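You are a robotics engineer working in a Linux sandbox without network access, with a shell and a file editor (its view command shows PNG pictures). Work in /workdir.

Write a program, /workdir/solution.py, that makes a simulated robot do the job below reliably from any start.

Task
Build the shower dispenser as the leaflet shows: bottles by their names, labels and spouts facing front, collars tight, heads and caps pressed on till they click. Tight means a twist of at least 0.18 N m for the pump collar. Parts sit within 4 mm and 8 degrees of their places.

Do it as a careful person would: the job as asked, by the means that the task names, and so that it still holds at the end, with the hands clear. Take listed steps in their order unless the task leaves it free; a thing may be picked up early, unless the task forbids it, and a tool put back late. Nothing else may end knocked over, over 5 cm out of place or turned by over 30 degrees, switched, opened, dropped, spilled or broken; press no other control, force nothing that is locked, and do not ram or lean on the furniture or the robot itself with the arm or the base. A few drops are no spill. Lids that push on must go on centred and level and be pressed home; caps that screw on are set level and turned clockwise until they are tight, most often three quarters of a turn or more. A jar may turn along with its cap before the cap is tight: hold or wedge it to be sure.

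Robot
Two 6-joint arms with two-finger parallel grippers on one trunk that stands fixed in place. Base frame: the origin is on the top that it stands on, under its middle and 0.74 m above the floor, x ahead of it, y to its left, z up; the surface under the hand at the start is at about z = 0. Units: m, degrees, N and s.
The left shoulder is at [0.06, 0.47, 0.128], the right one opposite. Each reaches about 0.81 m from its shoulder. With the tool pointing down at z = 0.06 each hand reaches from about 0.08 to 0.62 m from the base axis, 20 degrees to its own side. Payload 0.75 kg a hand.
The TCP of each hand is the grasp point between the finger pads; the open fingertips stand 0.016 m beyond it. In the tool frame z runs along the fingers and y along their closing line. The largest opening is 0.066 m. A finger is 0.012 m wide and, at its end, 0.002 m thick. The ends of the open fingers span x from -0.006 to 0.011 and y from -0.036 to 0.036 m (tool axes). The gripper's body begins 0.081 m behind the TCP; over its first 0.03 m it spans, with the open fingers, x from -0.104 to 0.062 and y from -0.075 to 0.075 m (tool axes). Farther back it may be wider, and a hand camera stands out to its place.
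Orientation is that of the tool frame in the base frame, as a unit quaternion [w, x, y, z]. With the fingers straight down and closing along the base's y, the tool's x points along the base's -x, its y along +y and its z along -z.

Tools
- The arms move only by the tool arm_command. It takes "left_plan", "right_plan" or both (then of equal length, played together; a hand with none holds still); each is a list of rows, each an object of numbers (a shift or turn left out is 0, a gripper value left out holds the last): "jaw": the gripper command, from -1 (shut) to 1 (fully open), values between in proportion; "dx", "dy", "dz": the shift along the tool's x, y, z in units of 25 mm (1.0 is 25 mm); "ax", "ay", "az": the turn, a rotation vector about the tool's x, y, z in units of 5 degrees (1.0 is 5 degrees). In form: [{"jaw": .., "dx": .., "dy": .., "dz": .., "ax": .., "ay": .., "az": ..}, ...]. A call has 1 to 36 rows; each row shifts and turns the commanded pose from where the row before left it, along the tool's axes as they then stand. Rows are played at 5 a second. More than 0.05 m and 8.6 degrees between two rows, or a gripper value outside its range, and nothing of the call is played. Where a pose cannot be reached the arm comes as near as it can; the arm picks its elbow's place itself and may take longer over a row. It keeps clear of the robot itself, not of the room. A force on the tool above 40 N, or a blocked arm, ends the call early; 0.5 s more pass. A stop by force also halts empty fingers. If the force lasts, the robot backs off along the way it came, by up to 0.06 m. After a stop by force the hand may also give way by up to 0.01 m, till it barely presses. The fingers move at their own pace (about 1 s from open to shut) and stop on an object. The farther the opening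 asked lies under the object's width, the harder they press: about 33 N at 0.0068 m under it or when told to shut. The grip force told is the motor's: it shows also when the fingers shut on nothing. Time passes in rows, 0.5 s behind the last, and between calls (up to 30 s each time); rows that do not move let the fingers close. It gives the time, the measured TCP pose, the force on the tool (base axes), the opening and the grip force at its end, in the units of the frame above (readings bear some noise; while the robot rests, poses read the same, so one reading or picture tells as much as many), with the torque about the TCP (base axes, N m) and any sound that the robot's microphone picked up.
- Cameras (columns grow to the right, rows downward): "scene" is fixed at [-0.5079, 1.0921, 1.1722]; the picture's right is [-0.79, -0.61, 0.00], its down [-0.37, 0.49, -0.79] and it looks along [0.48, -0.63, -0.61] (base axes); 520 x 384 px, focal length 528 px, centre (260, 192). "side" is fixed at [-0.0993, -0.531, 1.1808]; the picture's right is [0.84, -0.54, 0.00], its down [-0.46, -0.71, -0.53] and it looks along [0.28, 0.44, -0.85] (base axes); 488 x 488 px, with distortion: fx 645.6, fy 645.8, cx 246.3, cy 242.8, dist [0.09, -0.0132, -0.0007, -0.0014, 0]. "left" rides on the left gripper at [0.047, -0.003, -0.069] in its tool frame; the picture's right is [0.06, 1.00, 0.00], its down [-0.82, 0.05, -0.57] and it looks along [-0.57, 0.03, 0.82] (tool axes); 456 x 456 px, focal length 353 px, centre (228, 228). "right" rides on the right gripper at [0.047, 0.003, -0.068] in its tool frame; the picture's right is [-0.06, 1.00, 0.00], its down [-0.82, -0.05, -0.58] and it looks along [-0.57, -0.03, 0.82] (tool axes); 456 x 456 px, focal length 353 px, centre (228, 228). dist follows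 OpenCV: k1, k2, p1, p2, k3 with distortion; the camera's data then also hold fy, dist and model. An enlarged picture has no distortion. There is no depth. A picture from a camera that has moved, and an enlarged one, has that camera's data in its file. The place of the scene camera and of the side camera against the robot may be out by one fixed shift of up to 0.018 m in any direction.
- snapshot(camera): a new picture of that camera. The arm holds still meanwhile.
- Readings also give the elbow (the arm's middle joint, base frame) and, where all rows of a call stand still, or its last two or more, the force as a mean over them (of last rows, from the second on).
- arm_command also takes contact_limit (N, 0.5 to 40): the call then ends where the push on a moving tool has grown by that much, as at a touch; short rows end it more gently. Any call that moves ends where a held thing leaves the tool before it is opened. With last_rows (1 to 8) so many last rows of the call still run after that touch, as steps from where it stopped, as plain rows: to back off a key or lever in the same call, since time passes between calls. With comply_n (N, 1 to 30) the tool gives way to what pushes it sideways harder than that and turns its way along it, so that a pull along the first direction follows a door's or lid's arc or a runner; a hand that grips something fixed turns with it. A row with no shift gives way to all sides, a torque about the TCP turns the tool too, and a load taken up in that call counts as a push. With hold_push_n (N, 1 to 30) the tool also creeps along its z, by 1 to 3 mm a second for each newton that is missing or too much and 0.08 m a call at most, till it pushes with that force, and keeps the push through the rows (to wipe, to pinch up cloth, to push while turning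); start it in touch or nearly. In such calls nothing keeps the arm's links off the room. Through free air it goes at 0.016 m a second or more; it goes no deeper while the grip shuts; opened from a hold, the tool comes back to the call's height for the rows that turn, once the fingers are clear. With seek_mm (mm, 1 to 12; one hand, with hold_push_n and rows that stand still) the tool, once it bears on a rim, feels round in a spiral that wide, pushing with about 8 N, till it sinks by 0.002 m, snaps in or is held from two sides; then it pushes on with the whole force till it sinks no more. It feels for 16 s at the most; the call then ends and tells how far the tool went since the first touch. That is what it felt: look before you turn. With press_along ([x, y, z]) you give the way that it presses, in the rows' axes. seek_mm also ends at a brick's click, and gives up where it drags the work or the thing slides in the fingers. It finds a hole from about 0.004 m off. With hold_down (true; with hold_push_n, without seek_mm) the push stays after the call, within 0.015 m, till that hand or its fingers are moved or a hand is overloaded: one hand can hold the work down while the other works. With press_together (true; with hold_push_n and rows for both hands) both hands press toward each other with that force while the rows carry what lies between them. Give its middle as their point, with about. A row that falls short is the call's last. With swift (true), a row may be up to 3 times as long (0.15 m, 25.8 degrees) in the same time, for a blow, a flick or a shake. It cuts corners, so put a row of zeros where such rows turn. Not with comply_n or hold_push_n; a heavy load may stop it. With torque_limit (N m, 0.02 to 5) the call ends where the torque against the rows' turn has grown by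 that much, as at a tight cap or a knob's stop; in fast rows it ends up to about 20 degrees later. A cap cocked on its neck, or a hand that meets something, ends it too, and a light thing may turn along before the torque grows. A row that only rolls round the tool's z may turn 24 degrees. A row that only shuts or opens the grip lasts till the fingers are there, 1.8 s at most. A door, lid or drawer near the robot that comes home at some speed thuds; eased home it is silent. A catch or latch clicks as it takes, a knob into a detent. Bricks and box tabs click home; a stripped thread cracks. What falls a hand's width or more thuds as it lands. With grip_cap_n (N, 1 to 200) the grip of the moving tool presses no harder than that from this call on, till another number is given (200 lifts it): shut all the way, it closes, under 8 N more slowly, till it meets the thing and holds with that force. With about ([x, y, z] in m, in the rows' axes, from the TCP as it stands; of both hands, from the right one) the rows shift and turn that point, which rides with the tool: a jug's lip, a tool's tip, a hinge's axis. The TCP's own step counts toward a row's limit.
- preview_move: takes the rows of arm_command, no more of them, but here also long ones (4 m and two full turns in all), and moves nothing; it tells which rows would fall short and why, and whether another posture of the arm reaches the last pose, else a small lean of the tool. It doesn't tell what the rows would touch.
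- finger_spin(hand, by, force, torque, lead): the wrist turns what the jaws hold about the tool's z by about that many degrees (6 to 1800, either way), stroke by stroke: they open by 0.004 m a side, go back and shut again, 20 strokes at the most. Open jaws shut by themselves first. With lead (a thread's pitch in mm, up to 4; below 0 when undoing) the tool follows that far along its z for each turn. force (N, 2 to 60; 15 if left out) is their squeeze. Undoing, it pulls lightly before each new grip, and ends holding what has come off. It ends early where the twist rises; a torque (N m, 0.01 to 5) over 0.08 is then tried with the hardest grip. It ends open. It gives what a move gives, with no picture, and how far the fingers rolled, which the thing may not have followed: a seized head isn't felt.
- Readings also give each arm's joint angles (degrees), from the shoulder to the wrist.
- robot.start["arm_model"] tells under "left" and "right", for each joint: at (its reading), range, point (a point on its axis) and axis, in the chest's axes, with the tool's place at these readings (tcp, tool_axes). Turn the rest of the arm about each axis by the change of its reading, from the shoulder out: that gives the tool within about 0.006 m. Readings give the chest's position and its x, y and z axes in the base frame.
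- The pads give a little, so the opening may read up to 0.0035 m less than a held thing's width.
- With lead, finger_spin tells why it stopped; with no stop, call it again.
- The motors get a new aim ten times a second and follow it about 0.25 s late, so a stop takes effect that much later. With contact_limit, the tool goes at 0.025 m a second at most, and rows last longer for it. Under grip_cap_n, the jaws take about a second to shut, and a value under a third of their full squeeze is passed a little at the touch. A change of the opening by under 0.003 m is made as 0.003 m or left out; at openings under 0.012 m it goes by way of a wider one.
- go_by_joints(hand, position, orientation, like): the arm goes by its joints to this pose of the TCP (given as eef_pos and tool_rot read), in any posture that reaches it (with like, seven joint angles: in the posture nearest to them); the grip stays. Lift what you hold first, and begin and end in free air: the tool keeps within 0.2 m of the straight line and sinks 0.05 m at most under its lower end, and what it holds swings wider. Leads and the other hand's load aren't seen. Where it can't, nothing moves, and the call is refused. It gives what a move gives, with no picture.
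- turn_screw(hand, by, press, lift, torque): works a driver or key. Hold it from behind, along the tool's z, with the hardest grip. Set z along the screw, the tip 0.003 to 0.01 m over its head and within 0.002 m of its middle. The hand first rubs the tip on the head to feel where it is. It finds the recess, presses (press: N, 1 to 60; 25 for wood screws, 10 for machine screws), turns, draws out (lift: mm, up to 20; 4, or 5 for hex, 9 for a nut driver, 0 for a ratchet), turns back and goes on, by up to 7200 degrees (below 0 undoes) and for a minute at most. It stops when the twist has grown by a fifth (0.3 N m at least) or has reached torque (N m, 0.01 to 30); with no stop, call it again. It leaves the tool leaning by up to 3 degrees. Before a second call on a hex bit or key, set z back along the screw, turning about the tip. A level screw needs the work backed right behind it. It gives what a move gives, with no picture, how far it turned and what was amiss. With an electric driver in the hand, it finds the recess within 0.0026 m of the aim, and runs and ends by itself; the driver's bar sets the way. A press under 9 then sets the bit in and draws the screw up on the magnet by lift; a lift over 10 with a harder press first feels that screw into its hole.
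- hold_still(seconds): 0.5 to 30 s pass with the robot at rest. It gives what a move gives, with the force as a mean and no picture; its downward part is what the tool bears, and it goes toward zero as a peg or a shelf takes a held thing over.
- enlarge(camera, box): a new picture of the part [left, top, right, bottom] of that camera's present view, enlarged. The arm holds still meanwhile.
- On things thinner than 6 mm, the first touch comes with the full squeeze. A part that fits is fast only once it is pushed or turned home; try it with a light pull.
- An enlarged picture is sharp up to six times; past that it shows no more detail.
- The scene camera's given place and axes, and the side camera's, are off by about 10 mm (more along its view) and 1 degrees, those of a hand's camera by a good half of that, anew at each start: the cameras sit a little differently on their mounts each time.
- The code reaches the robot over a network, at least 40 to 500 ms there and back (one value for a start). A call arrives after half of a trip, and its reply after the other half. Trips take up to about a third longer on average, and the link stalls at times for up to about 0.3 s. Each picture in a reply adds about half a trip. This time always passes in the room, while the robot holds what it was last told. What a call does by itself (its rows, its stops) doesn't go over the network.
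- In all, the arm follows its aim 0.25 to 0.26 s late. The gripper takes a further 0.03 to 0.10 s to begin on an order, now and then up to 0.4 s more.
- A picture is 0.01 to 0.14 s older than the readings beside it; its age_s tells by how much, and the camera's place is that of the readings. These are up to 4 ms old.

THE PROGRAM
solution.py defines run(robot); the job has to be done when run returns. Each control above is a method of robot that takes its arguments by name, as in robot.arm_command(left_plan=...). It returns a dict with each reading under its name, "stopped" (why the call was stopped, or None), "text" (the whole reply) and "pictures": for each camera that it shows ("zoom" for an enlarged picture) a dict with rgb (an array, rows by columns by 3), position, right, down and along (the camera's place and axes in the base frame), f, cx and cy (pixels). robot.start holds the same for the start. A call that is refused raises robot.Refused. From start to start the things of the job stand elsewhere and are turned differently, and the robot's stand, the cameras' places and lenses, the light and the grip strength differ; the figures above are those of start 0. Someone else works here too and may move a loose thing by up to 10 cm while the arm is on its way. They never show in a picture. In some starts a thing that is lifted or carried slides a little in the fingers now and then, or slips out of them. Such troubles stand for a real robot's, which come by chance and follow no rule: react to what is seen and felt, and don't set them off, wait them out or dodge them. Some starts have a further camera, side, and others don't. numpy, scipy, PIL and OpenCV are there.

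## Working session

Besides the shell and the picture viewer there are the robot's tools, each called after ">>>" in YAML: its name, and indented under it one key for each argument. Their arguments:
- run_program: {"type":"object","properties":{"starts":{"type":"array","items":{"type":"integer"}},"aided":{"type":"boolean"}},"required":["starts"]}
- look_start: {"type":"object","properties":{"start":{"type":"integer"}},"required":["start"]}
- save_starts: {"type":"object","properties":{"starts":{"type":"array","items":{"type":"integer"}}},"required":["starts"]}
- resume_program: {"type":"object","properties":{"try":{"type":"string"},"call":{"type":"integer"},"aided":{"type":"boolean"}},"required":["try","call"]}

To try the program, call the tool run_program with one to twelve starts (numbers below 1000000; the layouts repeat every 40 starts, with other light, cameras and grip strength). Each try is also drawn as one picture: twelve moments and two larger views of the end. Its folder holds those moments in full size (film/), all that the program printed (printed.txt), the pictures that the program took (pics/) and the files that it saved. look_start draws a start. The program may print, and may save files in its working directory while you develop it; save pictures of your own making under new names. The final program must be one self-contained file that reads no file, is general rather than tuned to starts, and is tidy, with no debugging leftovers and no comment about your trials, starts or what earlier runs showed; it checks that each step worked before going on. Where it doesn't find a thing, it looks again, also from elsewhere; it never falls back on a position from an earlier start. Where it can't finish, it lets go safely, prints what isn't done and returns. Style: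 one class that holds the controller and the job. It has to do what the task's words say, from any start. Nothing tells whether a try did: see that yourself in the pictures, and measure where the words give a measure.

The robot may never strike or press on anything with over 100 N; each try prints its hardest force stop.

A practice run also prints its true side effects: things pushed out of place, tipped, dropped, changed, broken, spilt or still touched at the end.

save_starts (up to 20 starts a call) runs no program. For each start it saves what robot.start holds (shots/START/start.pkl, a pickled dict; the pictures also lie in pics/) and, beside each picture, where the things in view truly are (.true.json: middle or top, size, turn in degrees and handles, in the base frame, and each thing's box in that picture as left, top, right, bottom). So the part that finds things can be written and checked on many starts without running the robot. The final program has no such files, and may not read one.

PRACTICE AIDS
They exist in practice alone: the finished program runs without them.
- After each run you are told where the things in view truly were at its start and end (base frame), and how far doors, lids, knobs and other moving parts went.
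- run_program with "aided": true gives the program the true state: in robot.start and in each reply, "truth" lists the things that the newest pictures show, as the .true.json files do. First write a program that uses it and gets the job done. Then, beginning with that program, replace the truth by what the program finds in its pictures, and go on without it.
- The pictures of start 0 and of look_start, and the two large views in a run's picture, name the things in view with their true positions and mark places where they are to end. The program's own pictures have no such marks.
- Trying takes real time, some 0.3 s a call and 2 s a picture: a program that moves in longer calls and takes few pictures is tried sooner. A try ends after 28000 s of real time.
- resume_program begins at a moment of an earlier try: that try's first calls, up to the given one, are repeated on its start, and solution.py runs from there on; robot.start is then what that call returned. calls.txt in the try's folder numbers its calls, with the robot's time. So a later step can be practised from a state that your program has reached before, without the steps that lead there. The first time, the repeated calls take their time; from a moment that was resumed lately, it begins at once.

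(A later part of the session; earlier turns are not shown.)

>>> run_program:
  starts: [130,131,132,133,134,135,136,137,138,139]

```text
start 130: the program ran to its end; ended at 2143 s after 1229 calls; force stops 0; side effects: none; picture: runs/053_start130/film.png
truly, at the start (base frame, m): lock bar middle [0.313, 0.382, 0.004], turned -94.0 degrees; drip grid middle [0.159, 0.215, 0.007], turned 107.0 degrees; shampoo dispenser bottle middle [0.423, 0.269, 0.056], turned -52.0 degrees; soap pump middle [0.411, -0.345, 0.074], turned -97.0 degrees; conditioner dispenser bottle middle [0.508, 0.269, 0.056], turned 46.0 degrees; soap pump middle [0.405, -0.395, 0.074], turned -97.0 degrees; shower gel dispenser bottle middle [0.425, 0.112, 0.056], turned -70.0 degrees; soap pump middle [0.399, -0.444, 0.074], turned -97.0 degrees; pump collar middle [0.384, -0.184, 0.008], turned -57.0 degrees; pump head middle [0.336, -0.251, 0.009], turned -64.0 degrees; pump collar middle [0.413, -0.269, 0.008], turned -62.0 degrees; pump head middle [0.184, -0.226, 0.009], turned 127.0 degrees; pump collar middle [0.313, -0.38, 0.008], turned -119.0 degrees; pump head middle [0.215, -0.403, 0.009], turned -79.0 degrees; lock cap middle [0.11, -0.026, 0.008], turned 152.0 degrees; lock cap middle [0.134, -0.072, 0.008], turned -69.0 degrees
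truly, at the end (base frame, m): lock bar middle [0.301, -0.049, 0.115], turned -91.0 degrees; drip grid middle [0.245, -0.05, 0.029], turned 89.0 degrees; shampoo dispenser bottle middle [0.302, 0.022, 0.078], turned -92.0 degrees; soap pump middle [0.302, 0.022, 0.1], turned -64.0 degrees; conditioner dispenser bottle middle [0.301, -0.05, 0.078], turned -92.0 degrees; soap pump middle [0.301, -0.05, 0.1], turned -62.0 degrees; shower gel dispenser bottle middle [0.3, -0.122, 0.078], turned -91.0 degrees; soap pump middle [0.3, -0.122, 0.1], turned 46.0 degrees; pump collar middle [0.302, 0.022, 0.131], turned -109.0 degrees; pump head middle [0.287, 0.022, 0.162], turned -91.0 degrees; pump collar middle [0.301, -0.05, 0.131], turned 109.0 degrees; pump head middle [0.286, -0.05, 0.162], turned -91.0 degrees; pump collar middle [0.3, -0.122, 0.131], turned -61.0 degrees; pump head middle [0.285, -0.122, 0.162], turned -91.0 degrees; lock cap middle [0.302, 0.063, 0.127], turned 153.0 degrees; lock cap middle [0.3, -0.163, 0.127], turned 23.0 degrees
The dispenser is built.

start 131: the program ran to its end; ended at 2127 s after 1205 calls; force stops 0; side effects: none; picture: runs/053_start131/film.png
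truly, at the start (base frame, m): lock bar middle [0.186, 0.247, 0.004], turned -84.0 degrees; drip grid middle [-0.011, 0.256, 0.007], turned -55.0 degrees; shampoo dispenser bottle middle [0.287, 0.253, 0.056], turned -11.0 degrees; soap pump middle [0.333, -0.243, 0.074], turned -91.0 degrees; conditioner dispenser bottle middle [0.399, 0.367, 0.056], turned 46.0 degrees; soap pump middle [0.332, -0.293, 0.074], turned -91.0 degrees; shower gel dispenser bottle middle [0.327, -0.013, 0.056], turned 171.0 degrees; soap pump middle [0.331, -0.343, 0.074], turned -91.0 degrees; pump collar middle [0.243, -0.262, 0.008], turned -99.0 degrees; pump head middle [0.164, -0.254, 0.009], turned 25.0 degrees; pump collar middle [0.199, -0.328, 0.008], turned -113.0 degrees; pump head middle [0.029, -0.231, 0.009], turned 43.0 degrees; pump collar middle [0.241, -0.388, 0.008], turned -64.0 degrees; pump head middle [0.081, -0.324, 0.009], turned -117.0 degrees; lock cap middle [0.083, 0.014, 0.008], turned 19.0 degrees; lock cap middle [0.062, -0.102, 0.008], turned 4.0 degrees
truly, at the end (base frame, m): lock bar middle [0.201, -0.049, 0.115], turned -90.0 degrees; drip grid middle [0.145, -0.05, 0.029], turned -90.0 degrees; shampoo dispenser bottle middle [0.2, 0.022, 0.078], turned -92.0 degrees; soap pump middle [0.201, 0.022, 0.1], turned -77.0 degrees; conditioner dispenser bottle middle [0.2, -0.05, 0.078], turned -91.0 degrees; soap pump middle [0.2, -0.05, 0.1], turned 42.0 degrees; shower gel dispenser bottle middle [0.2, -0.121, 0.078], turned -90.0 degrees; soap pump middle [0.2, -0.122, 0.1], turned 163.0 degrees; pump collar middle [0.2, 0.022, 0.131], turned -48.0 degrees; pump head middle [0.186, 0.022, 0.162], turned -90.0 degrees; pump collar middle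 [0.2, -0.05, 0.131], turned -76.0 degrees; pump head middle [0.186, -0.049, 0.162], turned -91.0 degrees; pump collar middle [0.2, -0.121, 0.131], turned 36.0 degrees; pump head middle [0.185, -0.122, 0.162], turned -90.0 degrees; lock cap middle [0.2, 0.063, 0.127], turned -9.0 degrees; lock cap middle [0.2, -0.163, 0.127], turned -175.0 degrees
The dispenser is built.

start 132: the program ran to its end; ended at 2543 s after 1179 calls; force stops 0; side effects: none; picture: runs/053_start132/film.png
truly, at the start (base frame, m): lock bar middle [0.284, 0.343, 0.004], turned 77.0 degrees; drip grid middle [0.119, 0.244, 0.007], turned -92.0 degrees; shampoo dispenser bottle middle [0.359, 0.159, 0.056], turned -115.0 degrees; soap pump middle [0.427, -0.284, 0.074], turned -96.0 degrees; conditioner dispenser bottle middle [0.393, 0.316, 0.056], turned 124.0 degrees; soap pump middle [0.422, -0.333, 0.074], turned -96.0 degrees; shower gel dispenser bottle middle [0.413, 0.053, 0.056], turned -81.0 degrees; soap pump middle [0.417, -0.383, 0.074], turned -96.0 degrees; pump collar middle [0.333, -0.225, 0.008], turned -106.0 degrees; pump head middle [0.186, -0.216, 0.009], turned 137.0 degrees; pump collar middle [0.309, -0.317, 0.008], turned -80.0 degrees; pump head middle [0.103, -0.216, 0.009], turned 79.0 degrees; pump collar middle [0.296, -0.375, 0.008], turned -157.0 degrees; pump head middle [0.298, -0.427, 0.009], turned -101.0 degrees; lock cap middle [0.199, 0.042, 0.008], turned 2.0 degrees; lock cap middle [0.096, -0.075, 0.008], turned 96.0 degrees
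truly, at the end (base frame, m): lock bar middle [0.3, -0.051, 0.115], turned -90.0 degrees; drip grid middle [0.245, -0.051, 0.029], turned -90.0 degrees; shampoo dispenser bottle middle [0.3, 0.022, 0.078], turned -91.0 degrees; soap pump middle [0.3, 0.022, 0.1], turned -75.0 degrees; conditioner dispenser bottle middle [0.3, -0.05, 0.078], turned -92.0 degrees; soap pump middle [0.3, -0.05, 0.1], turned -47.0 degrees; shower gel dispenser bottle middle [0.3, -0.122, 0.078], turned -92.0 degrees; soap pump middle [0.299, -0.122, 0.1], turned -63.0 degrees; pump collar middle [0.3, 0.022, 0.131], turned -70.0 degrees; pump head middle [0.286, 0.022, 0.162], turned -91.0 degrees; pump collar middle [0.3, -0.05, 0.131], turned -135.0 degrees; pump head middle [0.285, -0.05, 0.162], turned -90.0 degrees; pump collar middle [0.3, -0.122, 0.131], turned 171.0 degrees; pump head middle [0.284, -0.122, 0.162], turned -90.0 degrees; lock cap middle [0.3, 0.063, 0.127], turned 136.0 degrees; lock cap middle [0.3, -0.163, 0.127], turned -173.0 degrees
The dispenser is built.

start 133: the program ran to its end; ended at 2090 s after 1198 calls; force stops 0; side effects: none; picture: runs/053_start133/film.png
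truly, at the start (base frame, m): lock bar middle [0.289, 0.268, 0.004], turned 84.0 degrees; drip grid middle [0.128, 0.296, 0.007], turned 20.0 degrees; shampoo dispenser bottle middle [0.468, 0.239, 0.056], turned 90.0 degrees; soap pump middle [0.416, -0.228, 0.074], turned -64.0 degrees; conditioner dispenser bottle middle [0.424, 0.318, 0.056], turned 104.0 degrees; soap pump middle [0.438, -0.273, 0.074], turned -64.0 degrees; shower gel dispenser bottle middle [0.466, 0.076, 0.056], turned -69.0 degrees; soap pump middle [0.46, -0.318, 0.074], turned -64.0 degrees; pump collar middle [0.42, -0.116, 0.008], turned -81.0 degrees; pump head middle [0.105, -0.082, 0.009], turned -106.0 degrees; pump collar middle [0.313, -0.226, 0.008], turned -84.0 degrees; pump head middle [0.179, -0.266, 0.009], turned 92.0 degrees; pump collar middle [0.312, -0.373, 0.008], turned -114.0 degrees; pump head middle [0.31, -0.3, 0.009], turned 123.0 degrees; lock cap middle [0.188, 0.075, 0.008], turned -93.0 degrees; lock cap middle [0.291, -0.169, 0.008], turned 122.0 degrees
truly, at the end (base frame, m): lock bar middle [0.3, 0.0, 0.115], turned 90.0 degrees; drip grid middle [0.244, -0.001, 0.029], turned -90.0 degrees; shampoo dispenser bottle middle [0.301, 0.072, 0.078], turned -90.0 degrees; soap pump middle [0.3, 0.072, 0.1], turned -48.0 degrees; conditioner dispenser bottle middle [0.3, 0.0, 0.078], turned -92.0 degrees; soap pump middle [0.3, 0.0, 0.1], turned -33.0 degrees; shower gel dispenser bottle middle [0.299, -0.072, 0.078], turned -91.0 degrees; soap pump middle [0.3, -0.072, 0.1], turned -14.0 degrees; pump collar middle [0.301, 0.072, 0.131], turned 68.0 degrees; pump head middle [0.285, 0.072, 0.162], turned -91.0 degrees; pump collar middle [0.3, 0.0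, 0.131], turned -79.0 degrees; pump head middle [0.285, 0.0, 0.162], turned -90.0 degrees; pump collar middle [0.299, -0.072, 0.131], turned -164.0 degrees; pump head middle [0.285, -0.072, 0.162], turned -90.0 degrees; lock cap middle [0.3, 0.113, 0.127], turned 43.0 degrees; lock cap middle [0.3, -0.113, 0.127], turned 47.0 degrees
The dispenser is built.

start 134: the program ran to its end; ended at 2307 s after 1237 calls; force stops 0; side effects: none; picture: runs/053_start134/film.png
truly, at the start (base frame, m): lock bar middle [0.024, 0.223, 0.004], turned 9.0 degrees; drip grid middle [0.337, 0.093, 0.007], turned 91.0 degrees; shampoo dispenser bottle middle [0.248, 0.231, 0.056], turned -103.0 degrees; soap pump middle [0.403, -0.232, 0.074], turned -101.0 degrees; conditioner dispenser bottle middle [0.33, 0.354, 0.056], turned -97.0 degrees; soap pump middle [0.393, -0.281, 0.074], turned -101.0 degrees; shower gel dispenser bottle middle [0.342, 0.245, 0.056], turned 92.0 degrees; soap pump middle [0.384, -0.33, 0.074], turned -101.0 degrees; pump collar middle [0.361, -0.123, 0.008], turned -120.0 degrees; pump head middle [0.209, -0.158, 0.009], turned -66.0 degrees; pump collar middle [0.252, -0.23, 0.008], turned -97.0 degrees; pump head middle [0.104, -0.158, 0.009], turned -86.0 degrees; pump collar middle [0.3, -0.304, 0.008], turned -66.0 degrees; pump head middle [0.168, -0.234, 0.009], turned -73.0 degrees; lock cap middle [0.131, 0.03, 0.008], turned -127.0 degrees; lock cap middle [0.115, -0.03, 0.008], turned 60.0 degrees
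truly, at the end (base frame, m): lock bar middle [0.251, 0.05, 0.115], turned 90.0 degrees; drip grid middle [0.194, 0.049, 0.029], turned 90.0 degrees; shampoo dispenser bottle middle [0.25, 0.122, 0.078], turned -92.0 degrees; soap pump middle [0.25, 0.121, 0.1], turned -154.0 degrees; conditioner dispenser bottle middle [0.25, 0.05, 0.078], turned -92.0 degrees; soap pump middle [0.251, 0.05, 0.1], turned -67.0 degrees; shower gel dispenser bottle middle [0.251, -0.021, 0.078], turned -90.0 degrees; soap pump middle [0.25, -0.021, 0.1], turned -54.0 degrees; pump collar middle [0.25, 0.122, 0.131], turned 39.0 degrees; pump head middle [0.235, 0.121, 0.162], turned -90.0 degrees; pump collar middle [0.25, 0.05, 0.131], turned -94.0 degrees; pump head middle [0.236, 0.05, 0.162], turned -90.0 degrees; pump collar middle [0.251, -0.021, 0.131], turned 3.0 degrees; pump head middle [0.235, -0.021, 0.162], turned -90.0 degrees; lock cap middle [0.25, 0.163, 0.127], turned 7.0 degrees; lock cap middle [0.25, -0.063, 0.127], turned 92.0 degrees
The dispenser is built.

start 135: the program ran to its end; ended at 2070 s after 1216 calls; force stops 0; side effects: none; picture: runs/053_start135/film.png
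truly, at the start (base frame, m): lock bar middle [0.227, 0.318, 0.004], turned -90.0 degrees; drip grid middle [0.109, 0.224, 0.007], turned -91.0 degrees; shampoo dispenser bottle middle [0.376, 0.292, 0.056], turned -97.0 degrees; soap pump middle [0.419, -0.195, 0.074], turned -91.0 degrees; conditioner dispenser bottle middle [0.354, 0.398, 0.056], turned -90.0 degrees; soap pump middle [0.418, -0.245, 0.074], turned -91.0 degrees; shower gel dispenser bottle middle [0.308, 0.257, 0.056], turned -84.0 degrees; soap pump middle [0.417, -0.295, 0.074], turned -91.0 degrees; pump collar middle [0.377, -0.055, 0.008], turned -42.0 degrees; pump head middle [0.22, -0.185, 0.009], turned -86.0 degrees; pump collar middle [0.331, -0.28, 0.008], turned -56.0 degrees; pump head middle [0.129, -0.267, 0.009], turned -117.0 degrees; pump collar middle [0.258, -0.364, 0.008], turned -174.0 degrees; pump head middle [0.256, -0.258, 0.009], turned -79.0 degrees; lock cap middle [0.143, 0.091, 0.008], turned -2.0 degrees; lock cap middle [0.11, -0.005, 0.008], turned -85.0 degrees
truly, at the end (base frame, m): lock bar middle [0.25, 0.0, 0.115], turned -90.0 degrees; drip grid middle [0.194, -0.001, 0.029], turned -90.0 degrees; shampoo dispenser bottle middle [0.25, 0.072, 0.078], turned -91.0 degrees; soap pump middle [0.25, 0.072, 0.1], turned -95.0 degrees; conditioner dispenser bottle middle [0.25, 0.0, 0.078], turned -92.0 degrees; soap pump middle [0.25, 0.001, 0.1], turned -46.0 degrees; shower gel dispenser bottle middle [0.25, -0.072, 0.078], turned -92.0 degrees; soap pump middle [0.249, -0.072, 0.1], turned -46.0 degrees; pump collar middle [0.25, 0.072, 0.131], turned -5.0 degrees; pump head middle [0.235, 0.072, 0.162], turned -90.0 degrees; pump collar middle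 [0.25, 0.0, 0.131], turned -3.0 degrees; pump head middle [0.235, -0.072, 0.162], turned -91.0 degrees; pump collar middle [0.25, -0.072, 0.131], turned 120.0 degrees; pump head middle [0.235, 0.001, 0.162], turned -90.0 degrees; lock cap middle [0.25, 0.113, 0.127], turned 106.0 degrees; lock cap middle [0.25, -0.113, 0.127], turned 35.0 degrees
truly, parts that move: glass cleaner trigger turns from 0 (shut) to 20 (open) degrees: -0 at the start, -0 to -0 on the way, -0 at the end
The dispenser is built.

start 136: the program ran to its end; ended at 2301 s after 1332 calls; force stops 0; side effects: none; picture: runs/053_start136/film.png
truly, at the start (base frame, m): lock bar middle [0.257, 0.389, 0.004], turned -91.0 degrees; drip grid middle [-0.002, 0.287, 0.007], turned -171.0 degrees; shampoo dispenser bottle middle [0.342, 0.41, 0.056], turned -59.0 degrees; soap pump middle [0.445, -0.114, 0.074], turned -94.0 degrees; conditioner dispenser bottle middle [0.471, 0.477, 0.056], turned -151.0 degrees; soap pump middle [0.441, -0.164, 0.074], turned -94.0 degrees; shower gel dispenser bottle middle [0.37, 0.293, 0.056], turned -76.0 degrees; soap pump middle [0.437, -0.214, 0.074], turned -94.0 degrees; pump collar middle [0.322, -0.063, 0.008], turned -67.0 degrees; pump head middle [0.178, -0.071, 0.009], turned -99.0 degrees; pump collar middle [0.304, -0.134, 0.008], turned 135.0 degrees; pump head middle [0.091, -0.076, 0.009], turned -125.0 degrees; pump collar middle [0.239, -0.16, 0.008], turned -102.0 degrees; pump head middle [0.241, -0.217, 0.009], turned -95.0 degrees; lock cap middle [0.17, 0.259, 0.008], turned 123.0 degrees; lock cap middle [0.107, 0.049, 0.008], turned -116.0 degrees
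truly, at the end (base frame, m): lock bar middle [0.251, 0.099, 0.115], turned -90.0 degrees; drip grid middle [0.194, 0.1, 0.029], turned -90.0 degrees; shampoo dispenser bottle middle [0.25, 0.172, 0.078], turned -92.0 degrees; soap pump middle [0.25, 0.172, 0.1], turned -52.0 degrees; conditioner dispenser bottle middle [0.25, 0.1, 0.078], turned -90.0 degrees; soap pump middle [0.251, 0.1, 0.1], turned -60.0 degrees; shower gel dispenser bottle middle [0.25, 0.028, 0.078], turned -91.0 degrees; soap pump middle [0.25, 0.028, 0.1], turned -36.0 degrees; pump collar middle [0.25, 0.172, 0.131], turned -90.0 degrees; pump head middle [0.236, 0.172, 0.162], turned -90.0 degrees; pump collar middle [0.25, 0.1, 0.131], turned -86.0 degrees; pump head middle [0.236, 0.099, 0.162], turned -89.0 degrees; pump collar middle [0.25, 0.028, 0.131], turned -94.0 degrees; pump head middle [0.236, 0.028, 0.162], turned -90.0 degrees; lock cap middle [0.25, 0.213, 0.127], turned -132.0 degrees; lock cap middle [0.25, -0.013, 0.127], turned -42.0 degrees
The dispenser is built.

start 137: the program ran to its end; ended at 2422 s after 1261 calls; force stops 0; side effects: none; picture: runs/053_start137/film.png
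truly, at the start (base frame, m): lock bar middle [0.469, 0.267, 0.004], turned 97.0 degrees; drip grid middle [0.024, 0.131, 0.007], turned 1.0 degrees; shampoo dispenser bottle middle [0.325, 0.269, 0.056], turned -111.0 degrees; soap pump middle [0.385, -0.238, 0.074], turned -97.0 degrees; conditioner dispenser bottle middle [0.307, 0.42, 0.056], turned -145.0 degrees; soap pump middle [0.379, -0.287, 0.074], turned -97.0 degrees; shower gel dispenser bottle middle [0.366, 0.131, 0.056], turned -92.0 degrees; soap pump middle [0.372, -0.337, 0.074], turned -97.0 degrees; pump collar middle [0.356, -0.089, 0.008], turned -91.0 degrees; pump head middle [0.159, -0.174, 0.009], turned -74.0 degrees; pump collar middle [0.247, -0.261, 0.008], turned 148.0 degrees; pump head middle [0.065, -0.228, 0.009], turned -69.0 degrees; pump collar middle [0.231, -0.371, 0.008], turned -67.0 degrees; pump head middle [0.164, -0.373, 0.009], turned 139.0 degrees; lock cap middle [0.105, 0.045, 0.008], turned 87.0 degrees; lock cap middle [0.12, 0.002, 0.008], turned -56.0 degrees
truly, at the end (base frame, m): lock bar middle [0.25, -0.001, 0.115], turned -90.0 degrees; drip grid middle [0.194, -0.001, 0.029], turned -90.0 degrees; shampoo dispenser bottle middle [0.25, 0.071, 0.078], turned -90.0 degrees; soap pump middle [0.25, 0.071, 0.1], turned 128.0 degrees; conditioner dispenser bottle middle [0.25, -0.001, 0.078], turned -90.0 degrees; soap pump middle [0.25, 0.0, 0.1], turned -45.0 degrees; shower gel dispenser bottle middle [0.25, -0.072, 0.078], turned -92.0 degrees; soap pump middle [0.25, -0.073, 0.1], turned -91.0 degrees; pump collar middle [0.25, 0.071, 0.131], turned 175.0 degrees; pump head middle [0.236, 0.071, 0.162], turned -90.0 degrees; pump collar middle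 [0.25, -0.001, 0.131], turned 110.0 degrees; pump head middle [0.236, 0.0, 0.162], turned -91.0 degrees; pump collar middle [0.25, -0.072, 0.131], turned -26.0 degrees; pump head middle [0.235, -0.073, 0.162], turned -90.0 degrees; lock cap middle [0.25, 0.113, 0.127], turned 132.0 degrees; lock cap middle [0.25, -0.113, 0.127], turned -45.0 degrees
The dispenser is built.

start 138: the program ran to its end; ended at 2148 s after 1160 calls; force stops 0; side effects: none; picture: runs/053_start138/film.png
truly, at the start (base frame, m): lock bar middle [0.454, 0.362, 0.004], turned 87.0 degrees; drip grid middle [0.007, 0.259, 0.007], turned -113.0 degrees; shampoo dispenser bottle middle [0.19, 0.311, 0.056], turned 89.0 degrees; soap pump middle [0.395, -0.071, 0.074], turned -103.0 degrees; conditioner dispenser bottle middle [0.353, 0.499, 0.056], turned -66.0 degrees; soap pump middle [0.384, -0.12, 0.074], turned -103.0 degrees; shower gel dispenser bottle middle [0.354, 0.279, 0.056], turned 153.0 degrees; soap pump middle [0.373, -0.168, 0.074], turned -103.0 degrees; pump collar middle [0.242, -0.095, 0.008], turned -98.0 degrees; pump head middle [0.149, -0.075, 0.009], turned -94.0 degrees; pump collar middle [0.255, -0.15, 0.008], turned -62.0 degrees; pump head middle [0.046, -0.105, 0.009], turned -102.0 degrees; pump collar middle [0.292, -0.255, 0.008], turned -69.0 degrees; pump head middle [0.153, -0.265, 0.009], turned -75.0 degrees; lock cap middle [0.058, 0.116, 0.008], turned -37.0 degrees; lock cap middle [0.091, 0.076, 0.008], turned -68.0 degrees
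truly, at the end (base frame, m): lock bar middle [0.25, 0.1, 0.115], turned -90.0 degrees; drip grid middle [0.194, 0.1, 0.029], turned -90.0 degrees; shampoo dispenser bottle middle [0.25, 0.172, 0.078], turned -92.0 degrees; soap pump middle [0.25, 0.173, 0.1], turned 151.0 degrees; conditioner dispenser bottle middle [0.25, 0.1, 0.078], turned -92.0 degrees; soap pump middle [0.25, 0.1, 0.1], turned -77.0 degrees; shower gel dispenser bottle middle [0.25, 0.028, 0.078], turned -92.0 degrees; soap pump middle [0.25, 0.028, 0.1], turned -65.0 degrees; pump collar middle [0.25, 0.172, 0.131], turned 12.0 degrees; pump head middle [0.235, 0.173, 0.162], turned -90.0 degrees; pump collar middle [0.25, 0.1, 0.131], turned 51.0 degrees; pump head middle [0.235, 0.1, 0.162], turned -90.0 degrees; pump collar middle [0.25, 0.028, 0.131], turned -45.0 degrees; pump head middle [0.235, 0.028, 0.162], turned -90.0 degrees; lock cap middle [0.25, -0.013, 0.127], turned -19.0 degrees; lock cap middle [0.25, 0.213, 0.127], turned -39.0 degrees
The dispenser is built.

start 139: the program ran to its end; ended at 2006 s after 1180 calls; force stops 0; side effects: none; picture: runs/053_start139/film.png
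truly, at the start (base frame, m): lock bar middle [0.268, 0.367, 0.004], turned -114.0 degrees; drip grid middle [0.481, 0.309, 0.007], turned 101.0 degrees; shampoo dispenser bottle middle [0.391, 0.365, 0.056], turned -127.0 degrees; soap pump middle [0.445, -0.095, 0.074], turned -75.0 degrees; conditioner dispenser bottle middle [0.319, 0.553, 0.056], turned 105.0 degrees; soap pump middle [0.458, -0.143, 0.074], turned -75.0 degrees; shower gel dispenser bottle middle [0.469, 0.144, 0.056], turned -85.0 degrees; soap pump middle [0.471, -0.191, 0.074], turned -75.0 degrees; pump collar middle [0.318, -0.158, 0.008], turned -108.0 degrees; pump head middle [0.17, -0.111, 0.009], turned 103.0 degrees; pump collar middle [0.316, -0.216, 0.008], turned -92.0 degrees; pump head middle [0.233, -0.216, 0.009], turned -78.0 degrees; pump collar middle [0.351, -0.303, 0.008], turned -175.0 degrees; pump head middle [0.262, -0.316, 0.009], turned -13.0 degrees; lock cap middle [0.096, 0.073, 0.008], turned -40.0 degrees; lock cap middle [0.171, 0.009, 0.008], turned -146.0 degrees
truly, at the end (base frame, m): lock bar middle [0.3, 0.05, 0.115], turned -90.0 degrees; drip grid middle [0.244, 0.051, 0.029], turned -90.0 degrees; shampoo dispenser bottle middle [0.3, 0.122, 0.078], turned -92.0 degrees; soap pump middle [0.3, 0.121, 0.1], turned -46.0 degrees; conditioner dispenser bottle middle [0.3, 0.05, 0.078], turned -93.0 degrees; soap pump middle [0.301, 0.05, 0.1], turned -43.0 degrees; shower gel dispenser bottle middle [0.301, -0.023, 0.078], turned -90.0 degrees; soap pump middle [0.301, -0.022, 0.1], turned -41.0 degrees; pump collar middle [0.3, 0.122, 0.131], turned -160.0 degrees; pump head middle [0.286, 0.121, 0.162], turned -90.0 degrees; pump collar middle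 [0.3, 0.05, 0.131], turned 19.0 degrees; pump head middle [0.286, 0.05, 0.162], turned -91.0 degrees; pump collar middle [0.301, -0.023, 0.131], turned -106.0 degrees; pump head middle [0.286, -0.022, 0.162], turned -90.0 degrees; lock cap middle [0.3, -0.063, 0.127], turned 36.0 degrees; lock cap middle [0.3, 0.163, 0.127], turned -69.0 degrees
The dispenser is built.
```

```bash
cd /workdir && cmp solution.py solution_053.py && cmp solution.py runs/053_start139/solution.py && echo same && grep -c "^class " solution.py && grep -n "open(\|pickle\|truth\|import \|print(" solution.py && grep -n "#" solution.py | cut -c1-170
```

```text
same
1
2:import contextlib
3:import itertools
4:import math
5:from types import SimpleNamespace as Record
7:import cv2
8:import numpy as np
9:from numpy.linalg import inv, norm, solve
10:from scipy.spatial.transform import Rotation
1962:                print("Trying again:", trouble)
2021:                print("Giving up:", trouble)
2023:        print("Not fitted: " + ", ".join(left) if left else "The dispenser is built.")
13:# ---------------------------------------------------------------- geometry
79:# -------------------------------------------------------------- kinematics
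85:# What an arm's readings leave out: joint offsets, sag of shoulder, elbow and wrist, the shift
86:# of its stand, the shift and turn of its camera, the slant of its stand and the skew of its elbow.
180:# ------------------------------------------------------------------ shapes
181:# A shape has solids (boxes and rods), which hide and obstruct, and edges to look for in
182:# pictures: rows of a point, its tangent and a sign. With sign 1 the side left of the
183:# tangent (the inside of a loop seen from above) is the brighter, with -1 the darker.
283:# The base's frame lies on the table under the middle pocket, x to the back, y to the left.
297:# Corners of a finger (tool x, outward from its pad, tool z): at its tip and at its root.
317:# Parts stand upright in their frames, turned as they are to end: labels and spouts toward -x.
426:# ------------------------------------------------------------------ vision
660:# --------------------------------------------------------------- searching
915:# ------------------------------------------------------------------ motion
918:JITTER = np.array([0.06, 0.05, 0.08, 0.2, 0.2, 0.2])  # degrees of change that do not count as a move
919:# The robot stops solving for its joints once it is near; a shiver of the wrist makes it finish.
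922:STIFFNESS = np.array([0.72, 4.0, 8.0, 1.0, 1.7, 0.3])  # N m per degree, for each joint
1003:# ---------------------------------------------------------------- planning
1005:# Balls (x, y, z, radius in the tool's frame) that amply cover the hand's rail, cameras and wrist.
1009:SPARE = 0.007  # by so much the balls are larger than they need be
1010:PADS = np.array([0.0033, 0, 0.0113])  # where the fingers hold a part, in the tool's frame
1012:WOUND_BACK = -155  # the wrist's angle at the start of a stroke
1166:# --------------------------------------------------------------------- job
1168:THREAD_PITCH, TIGHT = 0.003, 0.19  # m per turn; N m over the twist of free running
1169:NUDGES = np.array([(0.0015, 0), (0, 0.0015), (0.003, 0)])  # along the tool's x and y, to find a seat
1183:    # -- moving
1293:    # -- looking
1534:    # -- handling
1577:                hold.cost += 6 * (hold.lean < -10)  # the camera would see only its top
1592:            for pose in find(self.scan(), kind, self.obstacles()):  # something else was taken for it
1814:    # -- fastening
1931:    # -- the job
2006:                with contextlib.suppress(RuntimeError):  # it is only a precaution
```

View /workdir/runs/053_start135/film.png

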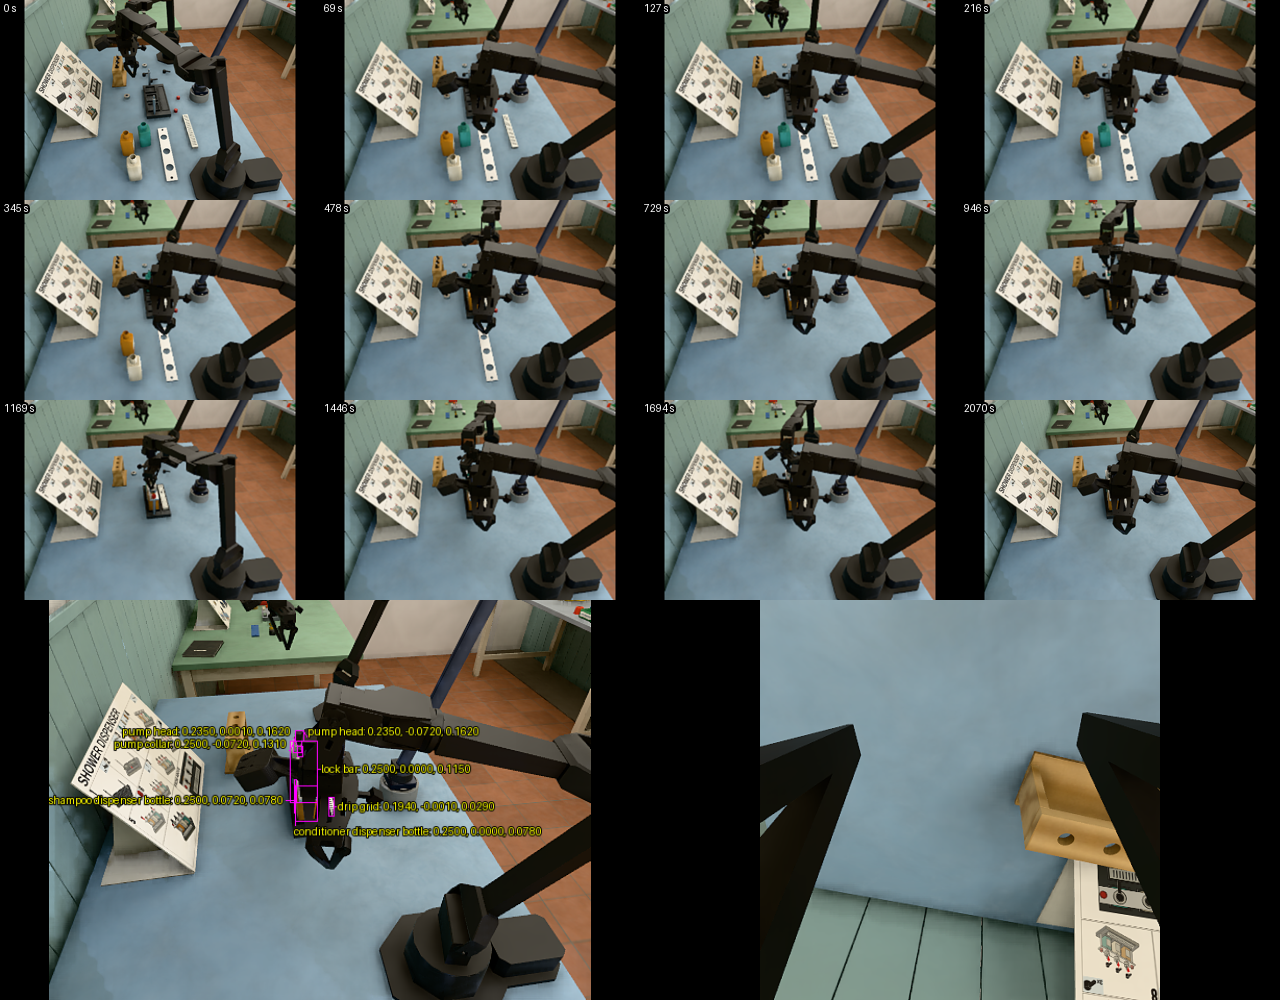

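```bash
cd /workdir && python3 - <<'E'
import glob,re,numpy as np
ends=[];runs=[]
for f in sorted(glob.glob('runs/051_start*/log.txt')):
    for l in open(f):
        if ' stroke ' in l:
            t=[float(x) for x in re.findall(r':(-?[\d.]+)',l)]
            if l.strip().endswith('True'): ends.append(np.mean(t[-2:]))
            else: runs.append(np.median(t))
print(len(ends),'collars; end twist',np.round(sorted(ends),2),'running median',np.median(runs))
E
```

```text
18 collars; end twist [0.32 0.32 0.32 0.33 0.33 0.34 0.34 0.34 0.34 0.35 0.35 0.36 0.36 0.36
 0.38 0.39 0.44 0.44] running median 0.05
```

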